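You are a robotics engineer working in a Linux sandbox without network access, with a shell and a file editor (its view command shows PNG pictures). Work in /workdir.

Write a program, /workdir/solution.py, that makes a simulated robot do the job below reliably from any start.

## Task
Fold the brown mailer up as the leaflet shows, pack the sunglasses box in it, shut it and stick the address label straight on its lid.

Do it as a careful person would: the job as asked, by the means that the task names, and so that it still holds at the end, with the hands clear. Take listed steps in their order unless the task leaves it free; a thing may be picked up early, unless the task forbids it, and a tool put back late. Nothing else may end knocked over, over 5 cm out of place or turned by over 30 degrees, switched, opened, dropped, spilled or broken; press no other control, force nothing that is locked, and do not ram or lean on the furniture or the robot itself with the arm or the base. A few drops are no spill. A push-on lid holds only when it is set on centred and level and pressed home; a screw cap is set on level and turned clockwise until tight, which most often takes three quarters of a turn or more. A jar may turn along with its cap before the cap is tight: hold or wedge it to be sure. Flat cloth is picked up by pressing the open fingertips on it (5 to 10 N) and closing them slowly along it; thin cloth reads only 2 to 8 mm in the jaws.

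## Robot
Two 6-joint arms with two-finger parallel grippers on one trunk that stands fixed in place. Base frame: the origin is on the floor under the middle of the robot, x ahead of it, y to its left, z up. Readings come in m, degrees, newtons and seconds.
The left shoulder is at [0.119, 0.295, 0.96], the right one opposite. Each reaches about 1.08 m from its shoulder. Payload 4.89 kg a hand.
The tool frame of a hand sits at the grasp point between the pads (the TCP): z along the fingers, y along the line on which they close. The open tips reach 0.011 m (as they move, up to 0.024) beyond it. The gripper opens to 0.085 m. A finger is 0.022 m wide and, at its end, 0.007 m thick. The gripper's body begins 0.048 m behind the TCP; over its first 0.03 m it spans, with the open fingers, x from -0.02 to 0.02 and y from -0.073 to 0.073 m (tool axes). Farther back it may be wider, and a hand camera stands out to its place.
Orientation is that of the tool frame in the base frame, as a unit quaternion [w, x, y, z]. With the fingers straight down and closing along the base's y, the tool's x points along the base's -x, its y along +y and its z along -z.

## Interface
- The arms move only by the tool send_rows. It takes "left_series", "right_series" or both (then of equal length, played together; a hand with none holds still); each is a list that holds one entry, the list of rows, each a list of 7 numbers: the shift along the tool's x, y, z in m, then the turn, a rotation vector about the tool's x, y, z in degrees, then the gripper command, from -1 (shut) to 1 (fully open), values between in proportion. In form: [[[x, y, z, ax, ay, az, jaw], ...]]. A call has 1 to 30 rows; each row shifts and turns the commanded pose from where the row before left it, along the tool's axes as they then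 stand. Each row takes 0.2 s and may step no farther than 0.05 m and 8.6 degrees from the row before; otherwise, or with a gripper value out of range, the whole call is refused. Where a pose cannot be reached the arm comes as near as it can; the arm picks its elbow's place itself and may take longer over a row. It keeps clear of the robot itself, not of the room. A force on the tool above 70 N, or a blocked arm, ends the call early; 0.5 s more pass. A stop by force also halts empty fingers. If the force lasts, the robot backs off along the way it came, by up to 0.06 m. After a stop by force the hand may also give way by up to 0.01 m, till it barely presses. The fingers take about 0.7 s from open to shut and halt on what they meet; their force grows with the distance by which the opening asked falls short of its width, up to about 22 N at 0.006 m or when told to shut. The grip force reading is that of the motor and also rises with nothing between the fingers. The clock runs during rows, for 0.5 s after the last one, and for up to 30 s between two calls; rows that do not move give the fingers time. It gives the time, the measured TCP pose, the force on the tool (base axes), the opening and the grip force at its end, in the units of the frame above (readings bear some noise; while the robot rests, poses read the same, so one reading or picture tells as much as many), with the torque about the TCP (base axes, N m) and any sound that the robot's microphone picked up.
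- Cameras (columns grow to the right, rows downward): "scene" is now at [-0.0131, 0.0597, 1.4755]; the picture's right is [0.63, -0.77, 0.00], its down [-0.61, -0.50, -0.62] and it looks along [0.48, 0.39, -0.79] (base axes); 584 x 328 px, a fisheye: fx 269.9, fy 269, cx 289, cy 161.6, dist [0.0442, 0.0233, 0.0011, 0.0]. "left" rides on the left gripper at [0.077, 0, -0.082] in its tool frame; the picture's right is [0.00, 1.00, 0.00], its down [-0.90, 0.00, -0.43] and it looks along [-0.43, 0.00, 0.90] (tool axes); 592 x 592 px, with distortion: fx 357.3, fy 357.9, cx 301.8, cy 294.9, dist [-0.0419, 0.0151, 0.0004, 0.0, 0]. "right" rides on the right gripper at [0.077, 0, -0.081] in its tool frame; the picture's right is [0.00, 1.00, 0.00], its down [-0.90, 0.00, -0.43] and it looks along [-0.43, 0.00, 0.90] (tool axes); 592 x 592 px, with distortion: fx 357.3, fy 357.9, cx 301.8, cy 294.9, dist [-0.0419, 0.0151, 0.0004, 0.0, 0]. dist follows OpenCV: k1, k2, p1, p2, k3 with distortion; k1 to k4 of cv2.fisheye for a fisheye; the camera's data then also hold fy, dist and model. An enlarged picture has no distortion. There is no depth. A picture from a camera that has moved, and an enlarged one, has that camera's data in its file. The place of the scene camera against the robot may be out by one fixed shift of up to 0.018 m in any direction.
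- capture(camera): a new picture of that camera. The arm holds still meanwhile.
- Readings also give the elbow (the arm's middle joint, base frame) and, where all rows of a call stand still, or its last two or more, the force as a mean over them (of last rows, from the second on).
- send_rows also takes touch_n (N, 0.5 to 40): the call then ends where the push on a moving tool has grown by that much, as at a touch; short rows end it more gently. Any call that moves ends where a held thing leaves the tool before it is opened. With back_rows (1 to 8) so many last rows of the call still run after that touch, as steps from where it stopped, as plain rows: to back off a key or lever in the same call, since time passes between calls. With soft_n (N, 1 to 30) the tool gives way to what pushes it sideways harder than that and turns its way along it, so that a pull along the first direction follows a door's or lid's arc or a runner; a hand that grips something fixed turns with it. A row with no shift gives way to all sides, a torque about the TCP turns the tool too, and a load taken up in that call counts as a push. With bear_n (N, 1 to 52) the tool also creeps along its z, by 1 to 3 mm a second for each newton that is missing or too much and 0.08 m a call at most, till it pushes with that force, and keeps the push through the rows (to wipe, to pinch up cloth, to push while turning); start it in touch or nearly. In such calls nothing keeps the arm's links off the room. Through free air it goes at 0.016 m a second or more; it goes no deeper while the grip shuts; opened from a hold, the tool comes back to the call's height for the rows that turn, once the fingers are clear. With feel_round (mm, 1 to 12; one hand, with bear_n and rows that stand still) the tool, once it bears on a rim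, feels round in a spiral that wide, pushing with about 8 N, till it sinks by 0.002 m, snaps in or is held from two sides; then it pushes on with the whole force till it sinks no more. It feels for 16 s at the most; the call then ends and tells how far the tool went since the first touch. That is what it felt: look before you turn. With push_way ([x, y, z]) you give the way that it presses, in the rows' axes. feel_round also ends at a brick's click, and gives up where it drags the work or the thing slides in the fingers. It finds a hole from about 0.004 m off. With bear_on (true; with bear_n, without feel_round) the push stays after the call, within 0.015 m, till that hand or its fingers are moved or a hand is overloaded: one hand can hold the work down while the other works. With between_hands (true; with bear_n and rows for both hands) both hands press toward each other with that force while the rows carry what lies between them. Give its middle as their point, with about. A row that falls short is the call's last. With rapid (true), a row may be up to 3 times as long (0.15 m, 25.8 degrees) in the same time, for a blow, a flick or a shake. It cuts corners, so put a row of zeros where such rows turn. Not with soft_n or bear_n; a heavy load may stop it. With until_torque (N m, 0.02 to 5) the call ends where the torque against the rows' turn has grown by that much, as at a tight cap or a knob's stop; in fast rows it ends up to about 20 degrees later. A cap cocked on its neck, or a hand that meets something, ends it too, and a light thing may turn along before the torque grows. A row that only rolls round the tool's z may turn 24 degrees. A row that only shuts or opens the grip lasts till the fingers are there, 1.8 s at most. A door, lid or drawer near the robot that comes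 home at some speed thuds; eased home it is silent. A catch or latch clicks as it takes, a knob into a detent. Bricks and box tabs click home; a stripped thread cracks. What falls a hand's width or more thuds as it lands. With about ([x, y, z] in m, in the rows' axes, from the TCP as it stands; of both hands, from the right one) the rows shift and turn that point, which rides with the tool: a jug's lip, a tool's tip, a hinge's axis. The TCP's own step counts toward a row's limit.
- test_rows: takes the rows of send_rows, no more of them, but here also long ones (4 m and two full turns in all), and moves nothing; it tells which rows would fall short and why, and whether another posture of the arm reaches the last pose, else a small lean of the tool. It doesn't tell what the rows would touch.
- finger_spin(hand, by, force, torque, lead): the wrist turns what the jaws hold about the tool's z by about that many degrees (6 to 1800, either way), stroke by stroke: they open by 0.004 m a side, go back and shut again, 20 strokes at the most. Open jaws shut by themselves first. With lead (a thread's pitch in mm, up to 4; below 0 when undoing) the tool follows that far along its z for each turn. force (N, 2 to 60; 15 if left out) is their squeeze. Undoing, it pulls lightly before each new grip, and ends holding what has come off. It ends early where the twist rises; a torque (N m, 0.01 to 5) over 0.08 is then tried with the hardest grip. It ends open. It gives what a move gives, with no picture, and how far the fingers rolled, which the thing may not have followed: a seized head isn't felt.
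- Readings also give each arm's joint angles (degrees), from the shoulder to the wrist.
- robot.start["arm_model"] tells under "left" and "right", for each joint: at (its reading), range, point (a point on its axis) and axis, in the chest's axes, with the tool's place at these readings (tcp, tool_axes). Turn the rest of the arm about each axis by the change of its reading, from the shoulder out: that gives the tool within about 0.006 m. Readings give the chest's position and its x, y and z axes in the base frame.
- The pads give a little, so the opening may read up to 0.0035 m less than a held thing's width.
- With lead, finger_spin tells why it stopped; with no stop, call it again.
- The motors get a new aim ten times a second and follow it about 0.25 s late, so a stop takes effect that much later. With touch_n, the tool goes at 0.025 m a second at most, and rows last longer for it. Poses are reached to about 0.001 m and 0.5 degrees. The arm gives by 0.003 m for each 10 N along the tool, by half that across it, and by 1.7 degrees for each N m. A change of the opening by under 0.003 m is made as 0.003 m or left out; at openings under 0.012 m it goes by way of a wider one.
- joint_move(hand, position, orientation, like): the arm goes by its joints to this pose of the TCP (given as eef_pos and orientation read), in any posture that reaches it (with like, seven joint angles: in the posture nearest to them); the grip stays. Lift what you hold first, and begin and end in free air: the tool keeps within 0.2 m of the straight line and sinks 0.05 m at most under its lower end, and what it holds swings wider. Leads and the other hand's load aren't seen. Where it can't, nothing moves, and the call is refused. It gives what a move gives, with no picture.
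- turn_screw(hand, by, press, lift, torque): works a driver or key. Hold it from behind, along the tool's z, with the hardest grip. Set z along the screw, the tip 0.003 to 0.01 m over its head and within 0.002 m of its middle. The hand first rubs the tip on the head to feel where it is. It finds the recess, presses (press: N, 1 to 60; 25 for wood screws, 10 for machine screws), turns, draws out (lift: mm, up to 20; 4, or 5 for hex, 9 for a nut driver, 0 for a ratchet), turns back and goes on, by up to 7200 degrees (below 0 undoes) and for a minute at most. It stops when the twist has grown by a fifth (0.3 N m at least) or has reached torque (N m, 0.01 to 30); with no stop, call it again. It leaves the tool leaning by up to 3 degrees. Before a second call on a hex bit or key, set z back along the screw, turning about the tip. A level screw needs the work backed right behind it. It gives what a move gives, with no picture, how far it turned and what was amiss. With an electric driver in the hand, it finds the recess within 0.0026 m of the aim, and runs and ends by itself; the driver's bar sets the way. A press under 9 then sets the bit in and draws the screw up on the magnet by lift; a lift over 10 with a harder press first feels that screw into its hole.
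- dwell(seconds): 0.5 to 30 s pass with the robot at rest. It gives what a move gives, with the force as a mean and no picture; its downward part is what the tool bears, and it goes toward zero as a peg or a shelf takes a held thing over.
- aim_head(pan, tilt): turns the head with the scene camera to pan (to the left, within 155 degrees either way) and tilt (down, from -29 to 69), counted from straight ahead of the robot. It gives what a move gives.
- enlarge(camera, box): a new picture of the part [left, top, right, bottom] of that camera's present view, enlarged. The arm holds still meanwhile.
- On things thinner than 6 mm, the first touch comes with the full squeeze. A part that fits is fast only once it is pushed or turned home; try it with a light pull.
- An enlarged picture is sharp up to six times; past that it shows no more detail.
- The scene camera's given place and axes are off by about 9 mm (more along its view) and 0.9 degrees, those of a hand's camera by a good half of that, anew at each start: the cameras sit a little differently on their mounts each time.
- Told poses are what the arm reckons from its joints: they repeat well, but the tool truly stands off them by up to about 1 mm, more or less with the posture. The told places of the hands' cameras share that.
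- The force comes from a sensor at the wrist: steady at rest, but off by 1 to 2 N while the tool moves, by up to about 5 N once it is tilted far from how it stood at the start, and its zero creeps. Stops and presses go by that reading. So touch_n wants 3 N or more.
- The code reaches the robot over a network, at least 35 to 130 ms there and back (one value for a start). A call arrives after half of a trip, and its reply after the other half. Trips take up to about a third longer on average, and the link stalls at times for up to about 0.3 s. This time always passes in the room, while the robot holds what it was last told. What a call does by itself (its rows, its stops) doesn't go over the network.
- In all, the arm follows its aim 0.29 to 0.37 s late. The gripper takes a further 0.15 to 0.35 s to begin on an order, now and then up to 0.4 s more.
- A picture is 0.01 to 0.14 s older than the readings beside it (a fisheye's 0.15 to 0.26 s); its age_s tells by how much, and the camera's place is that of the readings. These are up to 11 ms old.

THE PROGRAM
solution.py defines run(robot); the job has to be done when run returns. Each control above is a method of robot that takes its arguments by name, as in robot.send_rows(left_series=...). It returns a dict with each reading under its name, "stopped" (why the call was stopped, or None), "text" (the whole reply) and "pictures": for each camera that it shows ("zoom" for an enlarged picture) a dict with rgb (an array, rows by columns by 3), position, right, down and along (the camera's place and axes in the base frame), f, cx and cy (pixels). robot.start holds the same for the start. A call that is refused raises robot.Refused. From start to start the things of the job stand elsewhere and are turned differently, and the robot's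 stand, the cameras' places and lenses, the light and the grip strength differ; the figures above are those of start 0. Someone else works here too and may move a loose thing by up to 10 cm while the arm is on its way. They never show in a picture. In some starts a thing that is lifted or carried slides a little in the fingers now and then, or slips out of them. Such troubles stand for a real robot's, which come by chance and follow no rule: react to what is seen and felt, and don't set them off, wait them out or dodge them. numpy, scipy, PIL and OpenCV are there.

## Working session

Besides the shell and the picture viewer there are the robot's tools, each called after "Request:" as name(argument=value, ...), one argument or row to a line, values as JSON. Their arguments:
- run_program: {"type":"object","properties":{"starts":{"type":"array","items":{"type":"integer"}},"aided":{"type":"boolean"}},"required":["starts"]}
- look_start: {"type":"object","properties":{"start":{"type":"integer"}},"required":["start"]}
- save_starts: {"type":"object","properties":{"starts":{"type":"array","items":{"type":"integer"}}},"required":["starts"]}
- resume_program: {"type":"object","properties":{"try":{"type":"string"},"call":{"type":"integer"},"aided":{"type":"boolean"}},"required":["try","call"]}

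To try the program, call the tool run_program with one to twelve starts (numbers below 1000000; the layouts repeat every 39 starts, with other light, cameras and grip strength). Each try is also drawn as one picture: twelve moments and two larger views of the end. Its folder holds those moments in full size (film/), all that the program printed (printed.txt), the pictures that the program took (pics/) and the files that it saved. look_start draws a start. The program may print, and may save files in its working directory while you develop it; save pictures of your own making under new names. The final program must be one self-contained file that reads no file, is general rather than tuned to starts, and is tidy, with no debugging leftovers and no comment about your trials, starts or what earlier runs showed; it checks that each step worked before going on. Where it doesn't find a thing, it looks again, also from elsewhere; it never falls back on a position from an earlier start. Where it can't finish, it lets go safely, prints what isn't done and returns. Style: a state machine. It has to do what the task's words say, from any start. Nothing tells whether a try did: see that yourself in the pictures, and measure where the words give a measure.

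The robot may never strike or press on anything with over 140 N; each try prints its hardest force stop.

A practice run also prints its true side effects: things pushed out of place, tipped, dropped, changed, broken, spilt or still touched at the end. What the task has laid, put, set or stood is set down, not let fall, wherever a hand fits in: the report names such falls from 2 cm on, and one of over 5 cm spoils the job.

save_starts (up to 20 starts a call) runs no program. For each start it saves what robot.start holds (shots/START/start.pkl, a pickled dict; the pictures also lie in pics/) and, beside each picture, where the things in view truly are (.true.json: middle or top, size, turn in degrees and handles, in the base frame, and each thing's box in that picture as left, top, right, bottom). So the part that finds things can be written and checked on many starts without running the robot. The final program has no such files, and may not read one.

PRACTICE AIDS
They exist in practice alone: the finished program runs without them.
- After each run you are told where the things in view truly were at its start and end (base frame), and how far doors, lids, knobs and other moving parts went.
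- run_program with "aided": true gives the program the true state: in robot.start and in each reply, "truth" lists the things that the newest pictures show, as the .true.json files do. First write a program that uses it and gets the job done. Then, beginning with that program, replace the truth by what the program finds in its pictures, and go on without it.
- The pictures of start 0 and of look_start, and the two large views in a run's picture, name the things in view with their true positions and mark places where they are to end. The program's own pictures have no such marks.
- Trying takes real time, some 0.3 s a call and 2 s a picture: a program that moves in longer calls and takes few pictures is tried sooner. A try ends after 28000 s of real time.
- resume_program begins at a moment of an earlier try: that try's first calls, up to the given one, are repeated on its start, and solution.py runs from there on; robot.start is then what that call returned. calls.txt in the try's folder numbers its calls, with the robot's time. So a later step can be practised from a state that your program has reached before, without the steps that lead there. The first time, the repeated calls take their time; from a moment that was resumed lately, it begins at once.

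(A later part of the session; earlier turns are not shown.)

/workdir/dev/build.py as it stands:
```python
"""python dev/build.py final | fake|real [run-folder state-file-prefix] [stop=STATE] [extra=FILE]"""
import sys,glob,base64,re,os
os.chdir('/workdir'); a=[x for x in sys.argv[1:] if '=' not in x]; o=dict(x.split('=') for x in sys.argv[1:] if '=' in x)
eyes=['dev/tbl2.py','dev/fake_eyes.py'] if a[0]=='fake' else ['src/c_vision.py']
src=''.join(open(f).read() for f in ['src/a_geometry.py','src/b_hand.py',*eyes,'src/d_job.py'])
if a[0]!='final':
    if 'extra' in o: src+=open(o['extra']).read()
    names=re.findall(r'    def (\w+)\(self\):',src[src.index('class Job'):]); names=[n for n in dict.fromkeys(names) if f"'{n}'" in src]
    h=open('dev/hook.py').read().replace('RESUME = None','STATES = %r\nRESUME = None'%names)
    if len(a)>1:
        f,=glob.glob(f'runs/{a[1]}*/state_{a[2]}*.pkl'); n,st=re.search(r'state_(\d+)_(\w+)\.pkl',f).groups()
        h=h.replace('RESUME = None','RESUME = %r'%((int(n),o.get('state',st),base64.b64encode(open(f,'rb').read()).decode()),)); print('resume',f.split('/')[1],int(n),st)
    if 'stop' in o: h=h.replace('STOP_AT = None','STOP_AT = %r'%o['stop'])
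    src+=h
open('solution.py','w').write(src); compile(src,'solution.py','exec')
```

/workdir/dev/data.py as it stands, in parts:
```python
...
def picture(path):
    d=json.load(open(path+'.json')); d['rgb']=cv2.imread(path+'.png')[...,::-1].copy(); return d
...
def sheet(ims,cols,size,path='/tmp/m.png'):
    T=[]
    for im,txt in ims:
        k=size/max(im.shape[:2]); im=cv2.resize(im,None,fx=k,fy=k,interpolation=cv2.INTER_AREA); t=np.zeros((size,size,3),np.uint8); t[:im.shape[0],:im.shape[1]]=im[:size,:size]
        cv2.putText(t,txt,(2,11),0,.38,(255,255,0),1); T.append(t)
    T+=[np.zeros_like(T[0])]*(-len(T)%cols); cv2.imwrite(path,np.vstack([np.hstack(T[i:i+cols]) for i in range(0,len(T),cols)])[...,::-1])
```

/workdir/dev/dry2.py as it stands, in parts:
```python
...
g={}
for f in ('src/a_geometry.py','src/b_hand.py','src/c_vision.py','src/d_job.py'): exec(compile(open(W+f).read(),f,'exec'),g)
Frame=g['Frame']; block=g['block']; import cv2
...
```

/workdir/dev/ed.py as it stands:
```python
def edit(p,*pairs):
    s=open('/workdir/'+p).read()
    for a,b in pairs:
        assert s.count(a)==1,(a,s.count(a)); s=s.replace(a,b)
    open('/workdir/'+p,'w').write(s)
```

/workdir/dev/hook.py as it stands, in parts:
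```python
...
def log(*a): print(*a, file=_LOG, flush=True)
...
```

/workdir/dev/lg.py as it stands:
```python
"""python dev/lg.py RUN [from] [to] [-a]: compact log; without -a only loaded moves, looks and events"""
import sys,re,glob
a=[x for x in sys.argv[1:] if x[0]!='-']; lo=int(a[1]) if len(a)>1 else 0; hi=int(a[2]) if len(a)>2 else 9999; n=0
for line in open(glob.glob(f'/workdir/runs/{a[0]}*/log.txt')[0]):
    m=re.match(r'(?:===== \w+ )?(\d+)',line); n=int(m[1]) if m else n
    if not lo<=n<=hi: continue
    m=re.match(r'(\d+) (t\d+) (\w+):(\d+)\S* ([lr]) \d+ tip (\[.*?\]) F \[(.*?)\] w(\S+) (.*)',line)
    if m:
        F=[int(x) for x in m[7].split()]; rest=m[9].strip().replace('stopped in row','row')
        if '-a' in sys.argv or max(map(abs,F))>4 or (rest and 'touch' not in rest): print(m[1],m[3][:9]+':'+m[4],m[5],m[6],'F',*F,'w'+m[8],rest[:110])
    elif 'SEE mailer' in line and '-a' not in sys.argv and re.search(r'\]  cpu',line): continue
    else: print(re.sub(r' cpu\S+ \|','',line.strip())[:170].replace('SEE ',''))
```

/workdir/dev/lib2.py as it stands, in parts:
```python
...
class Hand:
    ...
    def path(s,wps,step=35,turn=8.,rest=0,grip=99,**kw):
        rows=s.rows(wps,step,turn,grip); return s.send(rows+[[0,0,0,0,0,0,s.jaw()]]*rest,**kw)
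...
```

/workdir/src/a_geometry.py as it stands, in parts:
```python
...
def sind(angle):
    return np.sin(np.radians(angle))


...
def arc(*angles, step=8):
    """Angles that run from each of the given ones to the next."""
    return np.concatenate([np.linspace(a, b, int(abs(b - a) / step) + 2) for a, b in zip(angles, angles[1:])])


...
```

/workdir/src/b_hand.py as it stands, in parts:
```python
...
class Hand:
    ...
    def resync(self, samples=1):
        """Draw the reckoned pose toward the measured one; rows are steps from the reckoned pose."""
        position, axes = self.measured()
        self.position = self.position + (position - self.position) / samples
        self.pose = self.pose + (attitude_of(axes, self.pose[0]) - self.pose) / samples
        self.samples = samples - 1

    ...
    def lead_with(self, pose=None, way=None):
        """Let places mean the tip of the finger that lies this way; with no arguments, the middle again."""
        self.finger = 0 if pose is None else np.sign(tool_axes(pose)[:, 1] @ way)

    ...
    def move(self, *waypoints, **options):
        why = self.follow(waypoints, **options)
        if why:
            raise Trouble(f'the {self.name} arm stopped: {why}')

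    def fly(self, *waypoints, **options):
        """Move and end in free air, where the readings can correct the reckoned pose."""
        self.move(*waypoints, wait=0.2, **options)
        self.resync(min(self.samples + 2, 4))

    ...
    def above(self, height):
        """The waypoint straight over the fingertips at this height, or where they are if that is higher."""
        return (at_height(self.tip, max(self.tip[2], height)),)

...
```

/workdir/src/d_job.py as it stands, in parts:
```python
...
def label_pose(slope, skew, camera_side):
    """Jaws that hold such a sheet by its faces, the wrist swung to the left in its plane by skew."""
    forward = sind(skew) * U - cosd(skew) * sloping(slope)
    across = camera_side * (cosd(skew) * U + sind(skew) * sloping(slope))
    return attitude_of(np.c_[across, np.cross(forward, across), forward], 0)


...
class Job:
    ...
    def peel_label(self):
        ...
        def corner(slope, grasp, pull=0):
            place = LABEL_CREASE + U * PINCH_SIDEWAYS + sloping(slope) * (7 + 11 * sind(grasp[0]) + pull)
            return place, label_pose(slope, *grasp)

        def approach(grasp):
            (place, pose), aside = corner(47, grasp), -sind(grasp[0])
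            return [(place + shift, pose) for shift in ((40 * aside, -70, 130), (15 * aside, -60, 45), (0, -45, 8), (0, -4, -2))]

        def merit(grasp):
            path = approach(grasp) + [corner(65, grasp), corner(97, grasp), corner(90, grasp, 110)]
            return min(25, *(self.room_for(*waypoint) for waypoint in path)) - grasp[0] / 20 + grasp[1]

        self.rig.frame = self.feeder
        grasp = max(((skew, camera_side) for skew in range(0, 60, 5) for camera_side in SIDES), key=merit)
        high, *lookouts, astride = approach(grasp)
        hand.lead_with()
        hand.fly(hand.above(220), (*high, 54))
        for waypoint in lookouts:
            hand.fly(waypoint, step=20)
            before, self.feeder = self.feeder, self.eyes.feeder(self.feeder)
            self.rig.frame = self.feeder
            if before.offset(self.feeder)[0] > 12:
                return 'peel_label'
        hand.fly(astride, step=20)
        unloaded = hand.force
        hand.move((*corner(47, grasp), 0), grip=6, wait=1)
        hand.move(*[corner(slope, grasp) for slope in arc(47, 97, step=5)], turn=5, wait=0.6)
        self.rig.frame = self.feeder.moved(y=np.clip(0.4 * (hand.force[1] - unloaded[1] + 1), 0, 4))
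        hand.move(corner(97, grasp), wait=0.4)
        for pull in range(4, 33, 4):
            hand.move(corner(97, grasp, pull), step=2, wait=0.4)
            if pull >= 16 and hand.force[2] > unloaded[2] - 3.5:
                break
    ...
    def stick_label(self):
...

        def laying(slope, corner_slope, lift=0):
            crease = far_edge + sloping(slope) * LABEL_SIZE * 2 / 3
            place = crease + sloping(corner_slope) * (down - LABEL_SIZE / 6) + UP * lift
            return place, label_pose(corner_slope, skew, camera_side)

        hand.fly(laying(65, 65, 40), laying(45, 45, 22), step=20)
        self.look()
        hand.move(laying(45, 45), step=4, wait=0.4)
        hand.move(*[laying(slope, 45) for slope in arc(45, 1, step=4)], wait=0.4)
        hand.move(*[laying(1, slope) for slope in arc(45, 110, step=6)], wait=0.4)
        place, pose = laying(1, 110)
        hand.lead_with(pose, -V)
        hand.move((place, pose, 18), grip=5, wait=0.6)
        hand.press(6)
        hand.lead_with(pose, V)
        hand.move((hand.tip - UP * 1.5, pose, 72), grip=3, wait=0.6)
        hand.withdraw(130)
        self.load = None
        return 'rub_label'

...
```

View /tmp/m.png

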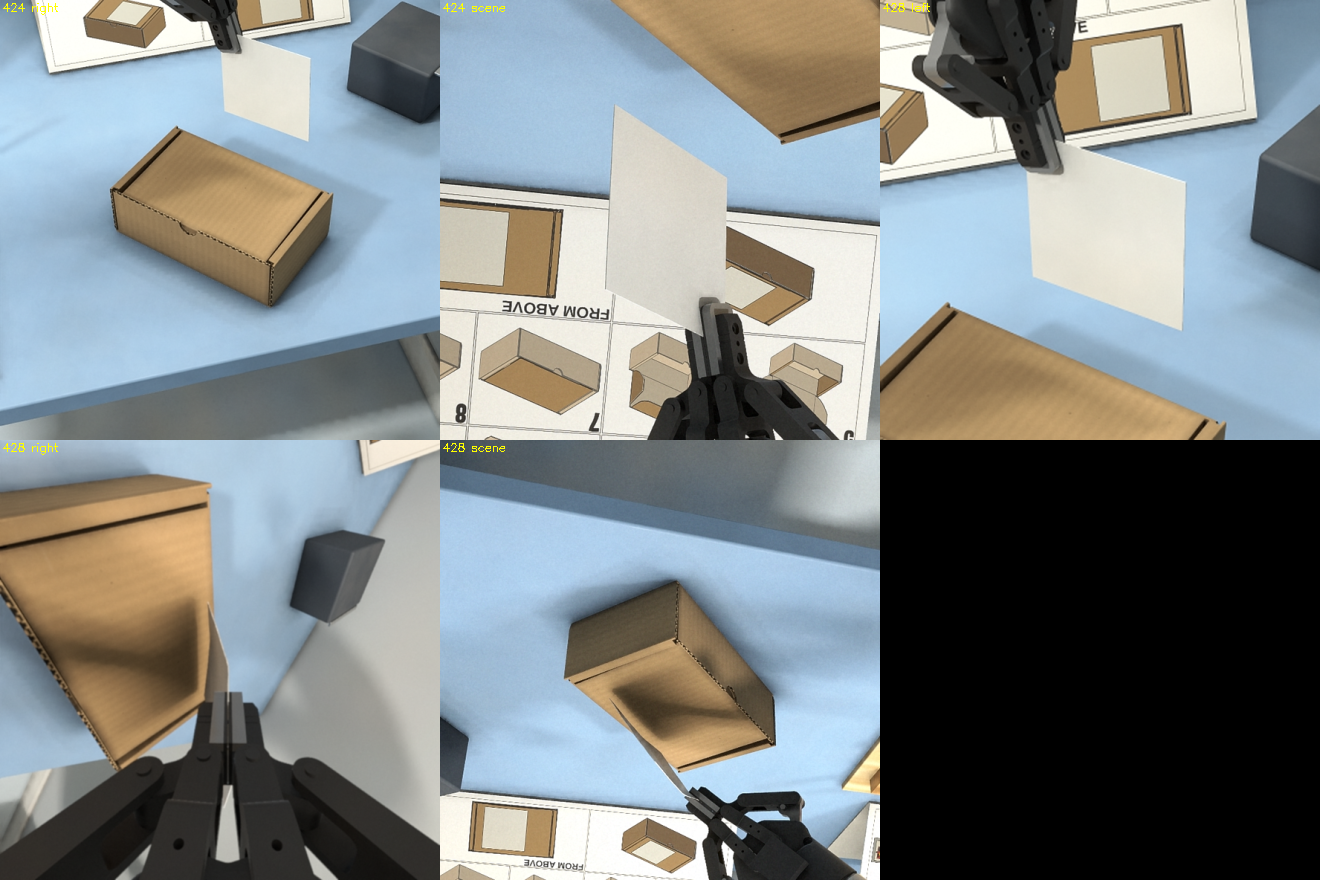

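```bash
cd /workdir && python - <<'E'
import sys; sys.path.insert(0,'dev')
from data import *
d='/workdir/runs/058_start118/pics/'
sheet([(picture(d+'%d_zoom'%i)['rgb'],str(i)) for i in (432,433,434,436,437,438)],3,400)
E
cat dev/data.py; sed -n 1,40p dev/vis.py
```

```text
"""recorded looks: load(run) -> list of dict(kind, where, args, truth, shots=[dict(camera, zoom, readings, pic)])"""
import pickle,glob,json,cv2,numpy as np
def picture(path):
    d=json.load(open(path+'.json')); d['rgb']=cv2.imread(path+'.png')[...,::-1].copy(); return d
def load(run):
    R,=glob.glob(f'/workdir/runs/{run}'); L=pickle.load(open(R+'/looks.pkl','rb'))
    F=sorted((f[:-4] for f in glob.glob(R+'/pics/*.png') if '/000_' not in f),key=lambda f:int(f.split('/')[-1].split('_')[0]))
    for s,f in zip([s for l in L for s in l['shots']],F): s['path']=f; assert f.endswith('zoom' if s['zoom'] else s['camera']),(f,s['camera'])
    return L
def sheet(ims,cols,size,path='/tmp/m.png'):
    T=[]
    for im,txt in ims:
        k=size/max(im.shape[:2]); im=cv2.resize(im,None,fx=k,fy=k,interpolation=cv2.INTER_AREA); t=np.zeros((size,size,3),np.uint8); t[:im.shape[0],:im.shape[1]]=im[:size,:size]
        cv2.putText(t,txt,(2,11),0,.38,(255,255,0),1); T.append(t)
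    T+=[np.zeros_like(T[0])]*(-len(T)%cols); cv2.imwrite(path,np.vstack([np.hstack(T[i:i+cols]) for i in range(0,len(T),cols)])[...,::-1])
"""offline vision bench"""
import sys,time; sys.path.insert(0,'/workdir/dev')
from data import *; from layouts import truth,tb
for _f in ('a_geometry','b_hand','c_vision'): exec(compile(open(f'/workdir/src/{_f}.py').read(),_f,'exec'))
np.set_printoptions(precision=1,suppress=True,linewidth=220)
class Stub:
    def __init__(s,n): s.start=pickle.load(open(f'/workdir/shots/{n%39}/start.pkl','rb'))
def TF(t): return Frame(np.array(t['centre'])*1000,t['yaw'])
def FR(p): return Frame(np.array(p[1]),p[2])
def err(F,T,per=360): return np.r_[T.into(F.centre)[:2],wrap(F.yaw-T.yaw,per)]
def eyes_for(n): return Eyes(Rig(Stub(n)))
import re,os
def widths(path):
    W={'l':[(0,85.)],'r':[(0,85.)]}
    for line in open(os.path.dirname(os.path.dirname(path))+'/log.txt'):
        m=re.match(r'(\d+) t\d+ \S* ([lr]) \d+ tip .* w([\d.]+)',line)
        if m: W[m[2]].append((int(m[1]),float(m[3])))
    return W
def views_of(E,shots,dedupe=True):
    out=[]; shots=[s for s in shots if 'path' in s]
    if not shots: return []
    W=widths(shots[0]['path'])
    for i,s in enumerate(shots):
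        if dedupe and not s['zoom'] and i+1<len(shots) and shots[i+1]['zoom'] and shots[i+1]['camera']==s['camera']: continue
        p=picture(s['path']); r=s['readings']
        if 'left_eef_pos' not in r:
            r={}
            for h in('left','right'):
                o=min((t for t in shots if t['camera']==h),key=lambda t:abs(t['call']-s['call']+.4)); q=json.load(open(o['path']+'.json')); _,pl,tu=E.mounts[h]
                ax=np.array([q['right'],q['down'],q['along']]).T@tu.T; x,y,z,w=Rotation.from_matrix(ax).as_quat()
                r.update({h+'_eef_pos':np.array(q['position'])-ax@pl/1000,h+'_orientation':[w,x,y,z],h+'_gripper_width':[w for c,w in W[h[0]] if c<=s['call']][-1]/1000})
        E.rig.readings=r; v=E.view(s['camera'],p); v.rgb=p['rgb']; out.append(v)
    return out
def draw(v,solids,kind=None,mask=True):
    im=v.rgb.copy()
    if mask: im[v.hidden>0]=im[v.hidden>0]//2+np.array([60,0,60],np.uint8)
    l=v.local(solids); pl,n=outline(l,5,8); P=pl(l)
    if kind: i,o=v.contrast(kind,P,n,4); col=[(0,255,0) if a>0 and b<0 else (255,255,0) if a==0 or b==0 else (255,0,0) for a,b in zip(i,o)]
    for k,p in enumerate(v.pixels(P)): cv2.circle(im,(int(p[0]*16),int(p[1]*16)),22,col[k] if kind else (0,255,0),-1,cv2.LINE_AA,4)
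    return im
```

View /tmp/m.png

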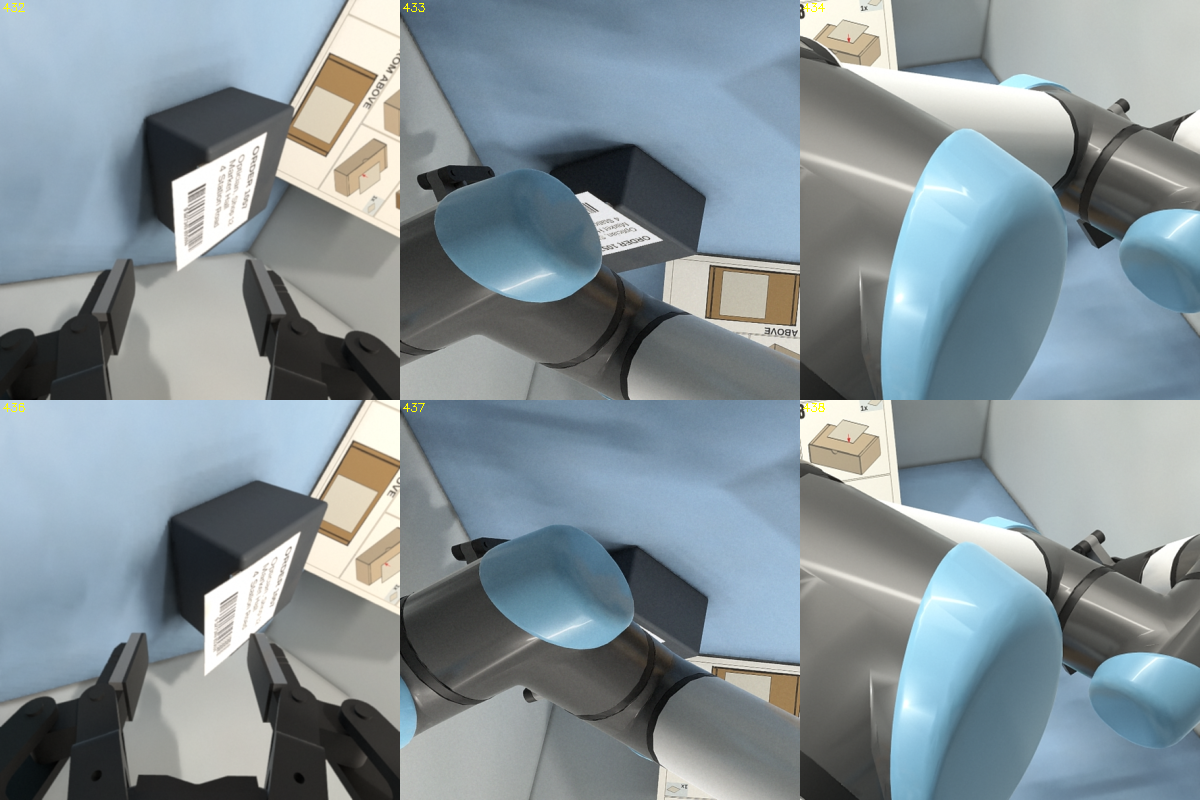

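```bash
cd /workdir && python - <<'E'
import re,glob,numpy as np,collections
D=collections.defaultdict(list)
for f in sorted(glob.glob('runs/057_*/log.txt')):
    for l in open(f):
        m=re.match(r'\d+ t\d+ (\w+:\d+)(\S*) ([lr]) \d+ tip \[(.*?)\]',l)
        if m and re.match('raise_side|roll_side|fold_wing|shut|stick|peel|rub|take_hold|crease',m[1]):
            t=np.array(m[4].split(),float); t[0]=abs(t[0]); D[m[1]].append(t)
for k,v in sorted(D.items(),key=lambda k:int(k[0].split(':')[1])):
    v=np.array(v)
    if v.std(0).max()<3: print(k,len(v),v.mean(0).round(1),v.std(0).round(1),'z',v[:,2].min(),v[:,2].max())
E
grep -h "stick_label" runs/05[047]_*/log.txt | grep -v "=====\|SEE" | awk '{print}' | grep -v hover | sed 's/.*stick_label:\([0-9]*\)\S* /\1 /' | awk 'NR%7==4||NR%7==5' | sed 's/B=\[[^]]*\]//; s/ F \[[^]]*\]//' | cut -c1-120
```

```text
take_hold:1379 12 [ 40.  -65.   77.2] [0.4 0.4 0.9] z 76.0 79.0
take_hold:1384 12 [ 47.9 -59.2  26.4] [0.3 0.4 0.8] z 25.0 28.0
take_hold:1385 12 [ 48.1 -59.2  26.6] [0.3 0.4 1. ] z 25.0 28.0
raise_side:1462 12 [264.2 -12.4 106. ] [0.4 0.5 0. ] z 106.0 106.0
raise_side:1464 12 [229.7 -12.3 -34.1] [0.5 0.5 0.3] z -35.0 -34.0
raise_side:1465 12 [109.2 -14.5 115.2] [0.4 0.5 0.4] z 115.0 116.0
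raise_side:1466 12 [ 58.1 -14.6  77.8] [0.3 0.5 0.4] z 77.0 78.0
raise_side:1467 12 [199.7 -14.7 114.8] [0.5 0.5 0.4] z 114.0 115.0
roll_side:1486 12 [190.  -11.5  34.7] [0.4 0.5 0.5] z 34.0 35.0
roll_side:1487 12 [101.  -11.9  48.5] [0.4 0.3 0.5] z 48.0 49.0
roll_side:1491 14 [ 99.8 -12.   23.8] [0.9 0.4 0.4] z 23.0 24.0
roll_side:1496 12 [ 95.2 -12.1  24.3] [0.7 0.3 0.5] z 24.0 25.0
roll_side:1497 12 [ 95.3 -12.1  24.2] [0.6 0.3 0.4] z 24.0 25.0
roll_side:1498 12 [ 95.2 -12.   85. ] [0.4 0.  0. ] z 85.0 85.0
roll_side:1502 12 [94.6 -5.  75.8] [0.5 0.  0.4] z 75.0 76.0
roll_side:1503 12 [94.2 -5.1 67.1] [0.6 0.5 1.5] z 64.0 69.0
roll_side:1504 12 [93.1 -5.  65.8] [0.5 0.  1.3] z 63.0 67.0
roll_side:1505 12 [ 96.  -11.9  70.6] [0.4 0.3 0.9] z 69.0 72.0
roll_side:1511 12 [ 96.9 -20.2 145.4] [0.8 0.4 0.5] z 145.0 146.0
crease_tuck:1522 6 [220.2  19.7 227.3] [0.4 0.5 0.5] z 227.0 228.0
crease_tuck:1527 6 [ 60.3  58.3 209.5] [0.7 0.5 0.5] z 209.0 210.0
crease_tuck:1528 6 [ 57.   58.  209.7] [0.  0.  0.5] z 209.0 210.0
crease_tuck:1531 6 [ 58.   25.5 174.5] [0.  1.3 1.1] z 172.0 175.0
crease_tuck:1532 6 [ 58.   29.8 194. ] [0.  1.3 0. ] z 194.0 194.0
crease_tuck:1533 6 [ 59.   30.  194.8] [0.  1.4 0.4] z 194.0 195.0
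crease_tuck:1534 6 [219.8  19.2 218.5] [0.4 1.2 0.5] z 218.0 219.0
fold_wing:1556 12 [200.1  89.7 148.2] [0.3 0.6 1.2] z 147.0 150.0
fold_wing:1558 12 [133.2  89.8 114.7] [0.4 0.6 1.1] z 113.0 116.0
fold_wing:1559 24 [ 55.   43.5 115. ] [0.4 0.5 0.8] z 114.0 116.0
fold_wing:1560 12 [110.6  23.6 115.1] [0.6 0.5 0.8] z 114.0 116.0
fold_wing:1561 12 [200.1  30.3 148.9] [0.3 0.5 0.9] z 148.0 150.0
shut:1697 6 [  0.7  -2.8 123.5] [0.5 0.4 0.5] z 123.0 124.0
shut:1700 6 [  0.5  -3.3 122.8] [0.5 0.7 0.4] z 122.0 123.0
shut:1701 11 [  0.2  -4.1 123.6] [0.4 1.2 1.7] z 121.0 126.0
shut:1702 6 [  0.  -19.8  95.7] [0.  0.7 0.7] z 95.0 97.0
shut:1703 6 [  0.5 -18.8  94.5] [0.5 0.4 0.8] z 94.0 96.0
shut:1704 6 [  0.  -24.7  66.5] [0.  0.7 0.8] z 66.0 68.0
shut:1705 6 [  0.  -23.   61.2] [0.  0.6 0.7] z 60.0 62.0
shut:1706 6 [  0.3 -24.5 194.8] [0.5 0.5 0.4] z 194.0 195.0
peel_label:1748 5 [ 34.8 -28.8  77.6] [0.4 1.7 1.2] z 77.0 80.0
peel_label:1750 5 [ 35.2 -25.4  81.8] [0.4 1.4 1.2] z 81.0 84.0
peel_label:1751 5 [ 35.2 -16.6  85.4] [0.4 0.8 1.9] z 84.0 89.0
peel_label:1753 5 [ 35.2 -17.   85.4] [0.4 0.6 1.9] z 84.0 89.0
peel_label:1762 5 [ 35.4   2.6 200.4] [0.8 0.5 2.3] z 199.0 205.0
stick_label:1786 5 [ 20.6  -6.2 144.2] [0.5 1.8 1.3] z 142.0 146.0
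stick_label:1788 5 [ 21.   -5.6 122. ] [1.1 1.5 1.4] z 120.0 124.0
stick_label:1789 5 [ 21.  -25.4  75.6] [0.6 1.9 1. ] z 74.0 77.0
stick_label:1790 5 [ 20.8 -10.8  79.4] [0.7 0.7 1.6] z 77.0 82.0
stick_label:1793 5 [ 21.2 -10.8  79. ] [1.  0.7 2. ] z 76.0 82.0
stick_label:1794 5 [21.  -9.6 74. ] [1.1 0.5 1.5] z 73.0 77.0
stick_label:1796 5 [21.   6.8 66.2] [1.1 0.7 1.5] z 65.0 69.0
rub_label:1810 5 [ 15.2 -57.8 281. ] [0.4 0.7 0. ] z 281.0 281.0
1764 l 14 tip [-20 -11 76] w0.3  M=[-444 160 1 -49]  L=[-422 151 80 -50] lid=90 tuck=89
1767 l 7 tip [-20 -12 76] w18.2  M=[-445 159 1 -48]  L=[-423 150 79 -48] tuck=90
1763 l 15 tip [-21 -22 72] w0.4  M=[-443 163 2 -48] L=[-427 153 76 -48] tuck=89
1764 l 14 tip [-20 -13 75] w0.4  M=[-446 161 2 -48]  L=[-422 151 79 -48] tuck=88
1766 l 8 tip [-21 -2 119] w0.3  M=[-443 161 1 -49] L=[-421 162 100 -51]
1767 l 15 tip [-20 -21 73] w0.3  L=[-429 153 76 -49]
1764 r 8 tip [-22 -5 142] w0.3  L=[-432 174 116 10]
1766 r 8 tip [-22 -4 120] w0.3  M=[-443 167 1 17]  L=[-433 185 100 14]
1775 r 4 tip [-37 25 127] w72.5  
1764 l 8 tip [-20 -7 145] w0.4  L=[-431 155 117 -60]
1774 l 21 tip [-20 9 70] w72.8  M=[-444 165 1 -55]  L=[-433 154 64 -55]
1775 l 4 tip [-51 25 128] w72.4  
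1772 l 8 tip [-21 -11 72] w17.5  L=[-424 149 76 -48] lid=91 tuck=88
1774 l 21 tip [-21 6 65] w73.7  L=[-435 149 64 -48]
1771 r 7 tip [-21 -11 78] w18.4  M=[-441 166 1 25]  L=[-427 178 80 24] tuck=89
1772 r 8 tip [-21 -10 75] w18.4  L=[-427 178 77 24] lid=91 tuck=88
1790 l 14 tip [-22 -11 80] w0.5  M=[-444 163 1 -55]  L=[-423 152 80 -55] lid=90 tuck=89
1793 l 7 tip [-23 -11 80] w18.4  M=[-444 164 1 -55] L=[-424 153 80 -55]
1789 r 15 tip [-20 -27 77] w0.4  L=[-430 173 76 22]
1790 r 14 tip [-21 -10 82] w0.4  M=[-443 161 2 22]  L=[-430 173 80 22]
1788 l 8 tip [-20 -6 122] w0.4  M=[-445 163 1 -54]  L=[-422 159 100 -56]
1789 l 15 tip [-21 -26 76] w0.4  M=[-445 163 2 -54] L=[-432 152 75 -54] tuck=89
1786 r 8 tip [-21 -3 142] w0.3  L=[-433 176 116 19]
1788 r 8 tip [-21 -3 120] w0.3  M=[-443 164 1 25]  L=[-435 185 101 22]
1797 r 4 tip [-32 23 128] w71.9  
1786 l 8 tip [-21 -6 144] w0.5  L=[-431 159 117 -58]
1796 l 21 tip [-21 7 66] w73.7  M=[-445 166 1 -53]  L=[-434 155 65 -52]
1797 l 4 tip [-29 25 128] w72.7  M=[-446 165 1 -53]
```

```bash
cd /workdir && python - <<'E'
import sys; sys.path.insert(0,'dev')
from ed import edit
edit('src/d_job.py',
("""            (place, pose), aside = corner(47, grasp), -sind(grasp[0])
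            return [(place + shift, pose) for shift in ((40 * aside, -70, 130), (15 * aside, -60, 45), (0, -45, 8), (0, -4, -2))]
""","""            return [(corner(47, grasp)[0] + shift, label_pose(slope, *grasp)) for slope, shift in (
                (70, (-10, -45, 125)), (70, (-5, -40, 55)), (47, (0, -45, 8)), (47, (0, -4, -2)))]
"""),
("""        high, *lookouts, astride = approach(grasp)
        hand.lead_with()
        hand.fly(hand.above(220), (*high, 54))
        for waypoint in lookouts:
            hand.fly(waypoint, step=20)
""","""        high, low, before_strip, astride = approach(grasp)
        hand.lead_with()
        for waypoints in ((hand.above(220), (*high, 54)), (low,)):
            hand.fly(*waypoints)
"""),
("        hand.fly(astride, step=20)\n","        hand.fly(before_strip, step=20)\n        hand.fly(astride, step=20)\n"),
("""        hand.move(laying(45, 45), step=4, wait=0.4)
""","""        hand.fly(laying(45, 45), step=4)
        hand.resync(2)
"""),
("""        hand.move(*[laying(1, slope) for slope in arc(45, 110, step=6)], wait=0.4)
        place, pose = laying(1, 110)
""","""        hand.move(*[laying(1, slope, np.interp(slope, (55, 100), (0, -3))) for slope in arc(45, 110, step=6)], wait=1)
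        place, pose = laying(1, 110, -3)
"""))
E
(python dev/dry2.py $(seq 0 19) > /tmp/dryA.txt 2>&1 &  python dev/dry2.py $(seq 20 38) > /tmp/dryB.txt 2>&1; wait); grep -h calls /tmp/dryA.txt /tmp/dryB.txt | sed 's/ calls.*grasp//' | tr '\n' ';'; echo; grep -hi "peel\|stick\|rub\|stand_off\|Error\|Trace" /tmp/dryA.txt /tmp/dryB.txt | cut -c1-250; python dev/build.py real 058_start118 380_peel; sed -n '355,358p;378,382p' runs/058_start118/calls.txt
```

```text
0 (10, 1);1 (20, -1);2 (20, 1);3 (5, 1);4 (10, 1);5 (35, 1);6 (15, -1);7 (15, 1);8 (30, 1);9 (30, 1);10 (35, 1);11 (15, 1);12 (0, 1);13 (0, 1);14 (15, 1);15 (50, 1);16 (10, 1);17 (0, 1);18 (0, 1);19 (20, 1);20 (35, 1);21 (45, 1);22 (0, 1);23 (10, 1);24 (30, 1);25 (10, 1);26 (30, 1);27 (0, -1);28 (15, 1);29 (10, 1);30 (15, 1);31 (10, 1);32 (15, 1);33 (0, 1);34 (0, 1);35 (10, 1);36 (0, 1);37 (0, 1);38 (5, 1);
hover:205<rub_lab r self 22(15)
stick_label:906 r self 21(15); link/fw 3(15)
stick_label:907 r self 24(15)
stick_label:910 l pad/lid 1(13,12+)
stick_label:910 r pad/lid 1(3,18+)
stick_label:913 l pad/lid -1(12,17+)
stick_label:913 r pad/lid -1(18,3+)
stick_label:910 l pad/lid 1(38,22+)
stick_label:910 r pad/lid 1(31,25+)
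stick_label:913 l pad/lid -1(37,34+)
stick_label:913 r pad/lid 0(28,25+)
resume 058_start118 380 peel_label
355 674.9 s enlarge
356 679.2 s send_rows
357 679.3 s enlarge
358 679.4 s enlarge
378 729.3 s enlarge
379 729.4 s enlarge
380 729.5 s enlarge
381 734.1 s send_rows
382 736.1 s send_rows
```

```bash
cd /workdir; python dev/build.py real 057_start118 355_shut
```

```text
resume 057_start118 355 shut
```

Request:
resume_program(
  try="057_start118",
  call=355,
  aided=true,
)

```text
start 118: the program ran to its end; ended at 837 s after 89 calls; force stops 0; side effects: none; picture: runs/059_start118/film.png
truly, at the start (base frame, m): brown mailer middle [0.642, 0.358, 0.741], turned 13.0 degrees; sunglasses box middle [0.814, 0.152, 0.758], turned -90.0 degrees; brown mailer inside top [0.641, 0.361, 0.743], turned 13.0 degrees; address label middle [0.954, 0.288, 0.815], turned -8.0 degrees; brown mailer left back ear middle [0.504, 0.417, 0.741], turned to 0.0 degrees (shut 90.0, open 0.0); brown mailer left lid wing middle [0.494, 0.508, 0.741], turned to 0.0 degrees (shut 90.0, open 0.0); brown mailer left wall top middle [0.481, 0.32, 0.741], turned to -0.0 degrees (shut 90.0, open 0.0); brown mailer left outer wall middle [0.515, 0.328, 0.741], turned to -0.0 degrees (shut 90.0, open 0.0); brown mailer left inner wall middle [0.448, 0.313, 0.741], turned to -0.0 degrees (shut 90.0, open 0.0); brow pad middle [0.354, 0.556, 0.754], turned -45.0 degrees; ear grip middle [0.403, 0.605, 0.764], turned -45.0 degrees; brown mailer back wall middle [0.621, 0.446, 0.741], turned to -0.0 degrees (shut 90.0, open 0.0); brown mailer lid middle [0.601, 0.532, 0.741], turned to -0.0 degrees (shut 90.0, open 0.0); side shield middle [0.455, 0.657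, 0.772], turned -45.0 degrees; brown mailer left front ear middle [0.544, 0.243, 0.741], turned to -0.0 degrees (shut 90.0, open 0.0); brown mailer tuck flap middle [0.582, 0.615, 0.741], turned to -0.0 degrees (shut 90.0, open 0.0)
truly, at the end (base frame, m): brown mailer middle [0.61, 0.398, 0.741], turned -92.0 degrees; sunglasses box middle [0.619, 0.397, 0.761], turned 88.0 degrees; brown mailer inside top [0.614, 0.398, 0.743], turned -92.0 degrees; address label middle [0.613, 0.38, 0.804], turned -92.0 degrees; brown mailer lid middle [0.611, 0.398, 0.802], turned to 91.5 degrees (shut 90.0, open 0.0); brown mailer right wall top middle [0.607, 0.303, 0.805], turned to 84.4 degrees (shut 90.0, open 0.0); brown mailer left wall top middle [0.613, 0.493, 0.805], turned to 87.0 degrees (shut 90.0, open 0.0); brown mailer front wall middle [0.551, 0.4, 0.773], turned to 89.4 degrees (shut 90.0, open 0.0); brown mailer tuck flap middle [0.554, 0.4, 0.772], turned to 88.1 degrees (shut 90.0, open 0.0); brown mailer right lid wing middle [0.608, 0.311, 0.779], turned to 90.3 degrees (shut 90.0, open 0.0); brown mailer right front ear middle [0.574, 0.304, 0.772], turned to 89.5 degrees (shut 90.0, open 0.0); brown mailer right inner wall middle [0.607, 0.307, 0.774], turned to 94.9 degrees (shut 90.0, open 0.0); brown mailer right outer wall middle [0.607, 0.3, 0.773], turned to 89.6 degrees (shut 90.0, open 0.0); brown mailer left lid wing middle [0.613, 0.484, 0.779], turned to 92.4 degrees (shut 90.0, open 0.0); brown mailer left front ear middle [0.58, 0.494, 0.772], turned to 89.5 degrees (shut 90.0, open 0.0); brown mailer back wall middle [0.668, 0.396, 0.773], turned to 90.8 degrees (shut 90.0, open 0.0)
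truly, parts that move: brown mailer left back ear turns from 90 (shut) to 0 (open) degrees: 0 at the start, 0 to 89.5 on the way, 89.5 at the end; brown mailer left lid wing turns from 90 (shut) to 0 (open) degrees: 0 at the start, 0 to 92.5 on the way, 92.4 at the end; brown mailer left wall top turns from 90 (shut) to 0 (open) degrees: -0 at the start, -0 to 87 on the way, 87 at the end; brown mailer left outer wall turns from 90 (shut) to 0 (open) degrees: -0 at the start, -0 to 89.6 on the way, 89.6 at the end; brown mailer left inner wall turns from 90 (shut) to 0 (open) degrees: -0 at the start, -0 to 92.3 on the way, 92.3 at the end; brown mailer back wall turns from 90 (shut) to 0 (open) degrees: -0 at the start, -0 to 91.2 on the way, 90.8 at the end; brown mailer lid turns from 90 (shut) to 0 (open) degrees: -0 at the start, -0.6 to 91.5 on the way, 91.5 at the end; brown mailer left front ear turns from 90 (shut) to 0 (open) degrees: -0 at the start, -0 to 89.5 on the way, 89.5 at the end
355 shut; 380 peel_label; 398 stick_label; 415 rub_label; The label lies 0.0 degrees from straight.
The mailer is folded, packed, shut and labelled.
```

```bash
cd /workdir && python dev/lg.py 059 380 416 -a | cut -c1-170 | grep -v "^cpu"; python dev/build.py real
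```

```text
380 mailer [-445 165 -48] err 1.6 1.0 0.3 
===== peel_label 380
381 peel_labe:1750 l [-45 -71 204] F 0 1 1 w54.7 
384 feeder [-126 331 37] err 0.0 -2.1 -0.3
385 peel_labe:1750 l [-41 -65 135] F 0 0 2 w54.7 
388 feeder [-127 329 37] err -1.0 -2.9 -0.4
389 peel_labe:1755 l [-36 -70 90] F 0 2 3 w54.7 
390 peel_labe:1756 l [-36 -29 80] F -1 2 2 w54.7 
391 peel_labe:1758 l [-35 -24 83] F 0 5 5 w0.3 L=[-128 335 87 37]
392 peel_labe:1759 l [-35 -15 86] F 1 3 3 w0.3 L=[-128 342 92 37]
393 peel_labe:1761 l [-35 -16 86] F 1 2 3 w0.3 
394 peel_labe:1763 l [-35 -15 89] F 1 1 1 w0.3 L=[-128 342 93 37]
395 peel_labe:1763 l [-35 -15 93] F 2 0 1 w0.3 L=[-127 342 94 37]
396 peel_labe:1763 l [-35 -15 98] F 1 -1 1 w0.3 L=[-126 342 97 37]
397 peel_labe:1763 l [-35 -15 101] F 1 -1 1 w0.3 L=[-126 342 99 37]
398 peel_labe:1770 l [-36 2 201] F 0 -1 0 w0.3 L=[-128 334 173 37]
===== stick_label 398
399 hover:1098 l [-19 50 205] F 1 1 -1 w0.3 L=[-395 186 176 -47]
402 mailer [-445 165 -48] err 1.8 0.3 0.4  lbe=90
404 posed (array([662.28913244, 374.06924937, 915.63539337]), array([[-0.0331291 , -0.01004373,  0.99940061],
405 stick_lab:1795 l [-20 -5 143] F 2 1 4 w0.3 L=[-429 160 118 -53]
408 mailer [-443 165 -47] err 2.5 1.9 0.5 
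409 stick_lab:1797 l [-21 -5 121] F 3 2 3 w0.3 B=[-438 173 21 132] L=[-421 164 101 -50]
410 stick_lab:1799 l [-20 -25 76] F 3 1 4 w0.3 L=[-429 155 77 -48]
411 stick_lab:1800 l [-21 -11 77] F 0 1 0 w0.3 M=[-448 166 1 -48] B=[-440 172 21 132] L=[-422 155 79 -48]
412 stick_lab:1803 l [-20 -11 76] F 1 0 -3 w17.9 M=[-446 167 1 -47] B=[-439 173 21 133] L=[-420 157 79 -47] lid=92
413 stick_lab:1804 l [-20 -9 73] F 3 3 4 w18.2 L=[-420 157 76 -47] lid=91
414 stick_lab:1806 l [-21 7 64] F 1 3 1 w74.2 M=[-449 166 1 -47] B=[-442 171 21 133] L=[-434 155 64 -47]
415 stick_lab:1807 l [-39 24 127] F 1 0 -4 w72.3 
===== rub_label 415
416 hover:1098 l [15 1 174] F 0 -1 0 w0.0 
```

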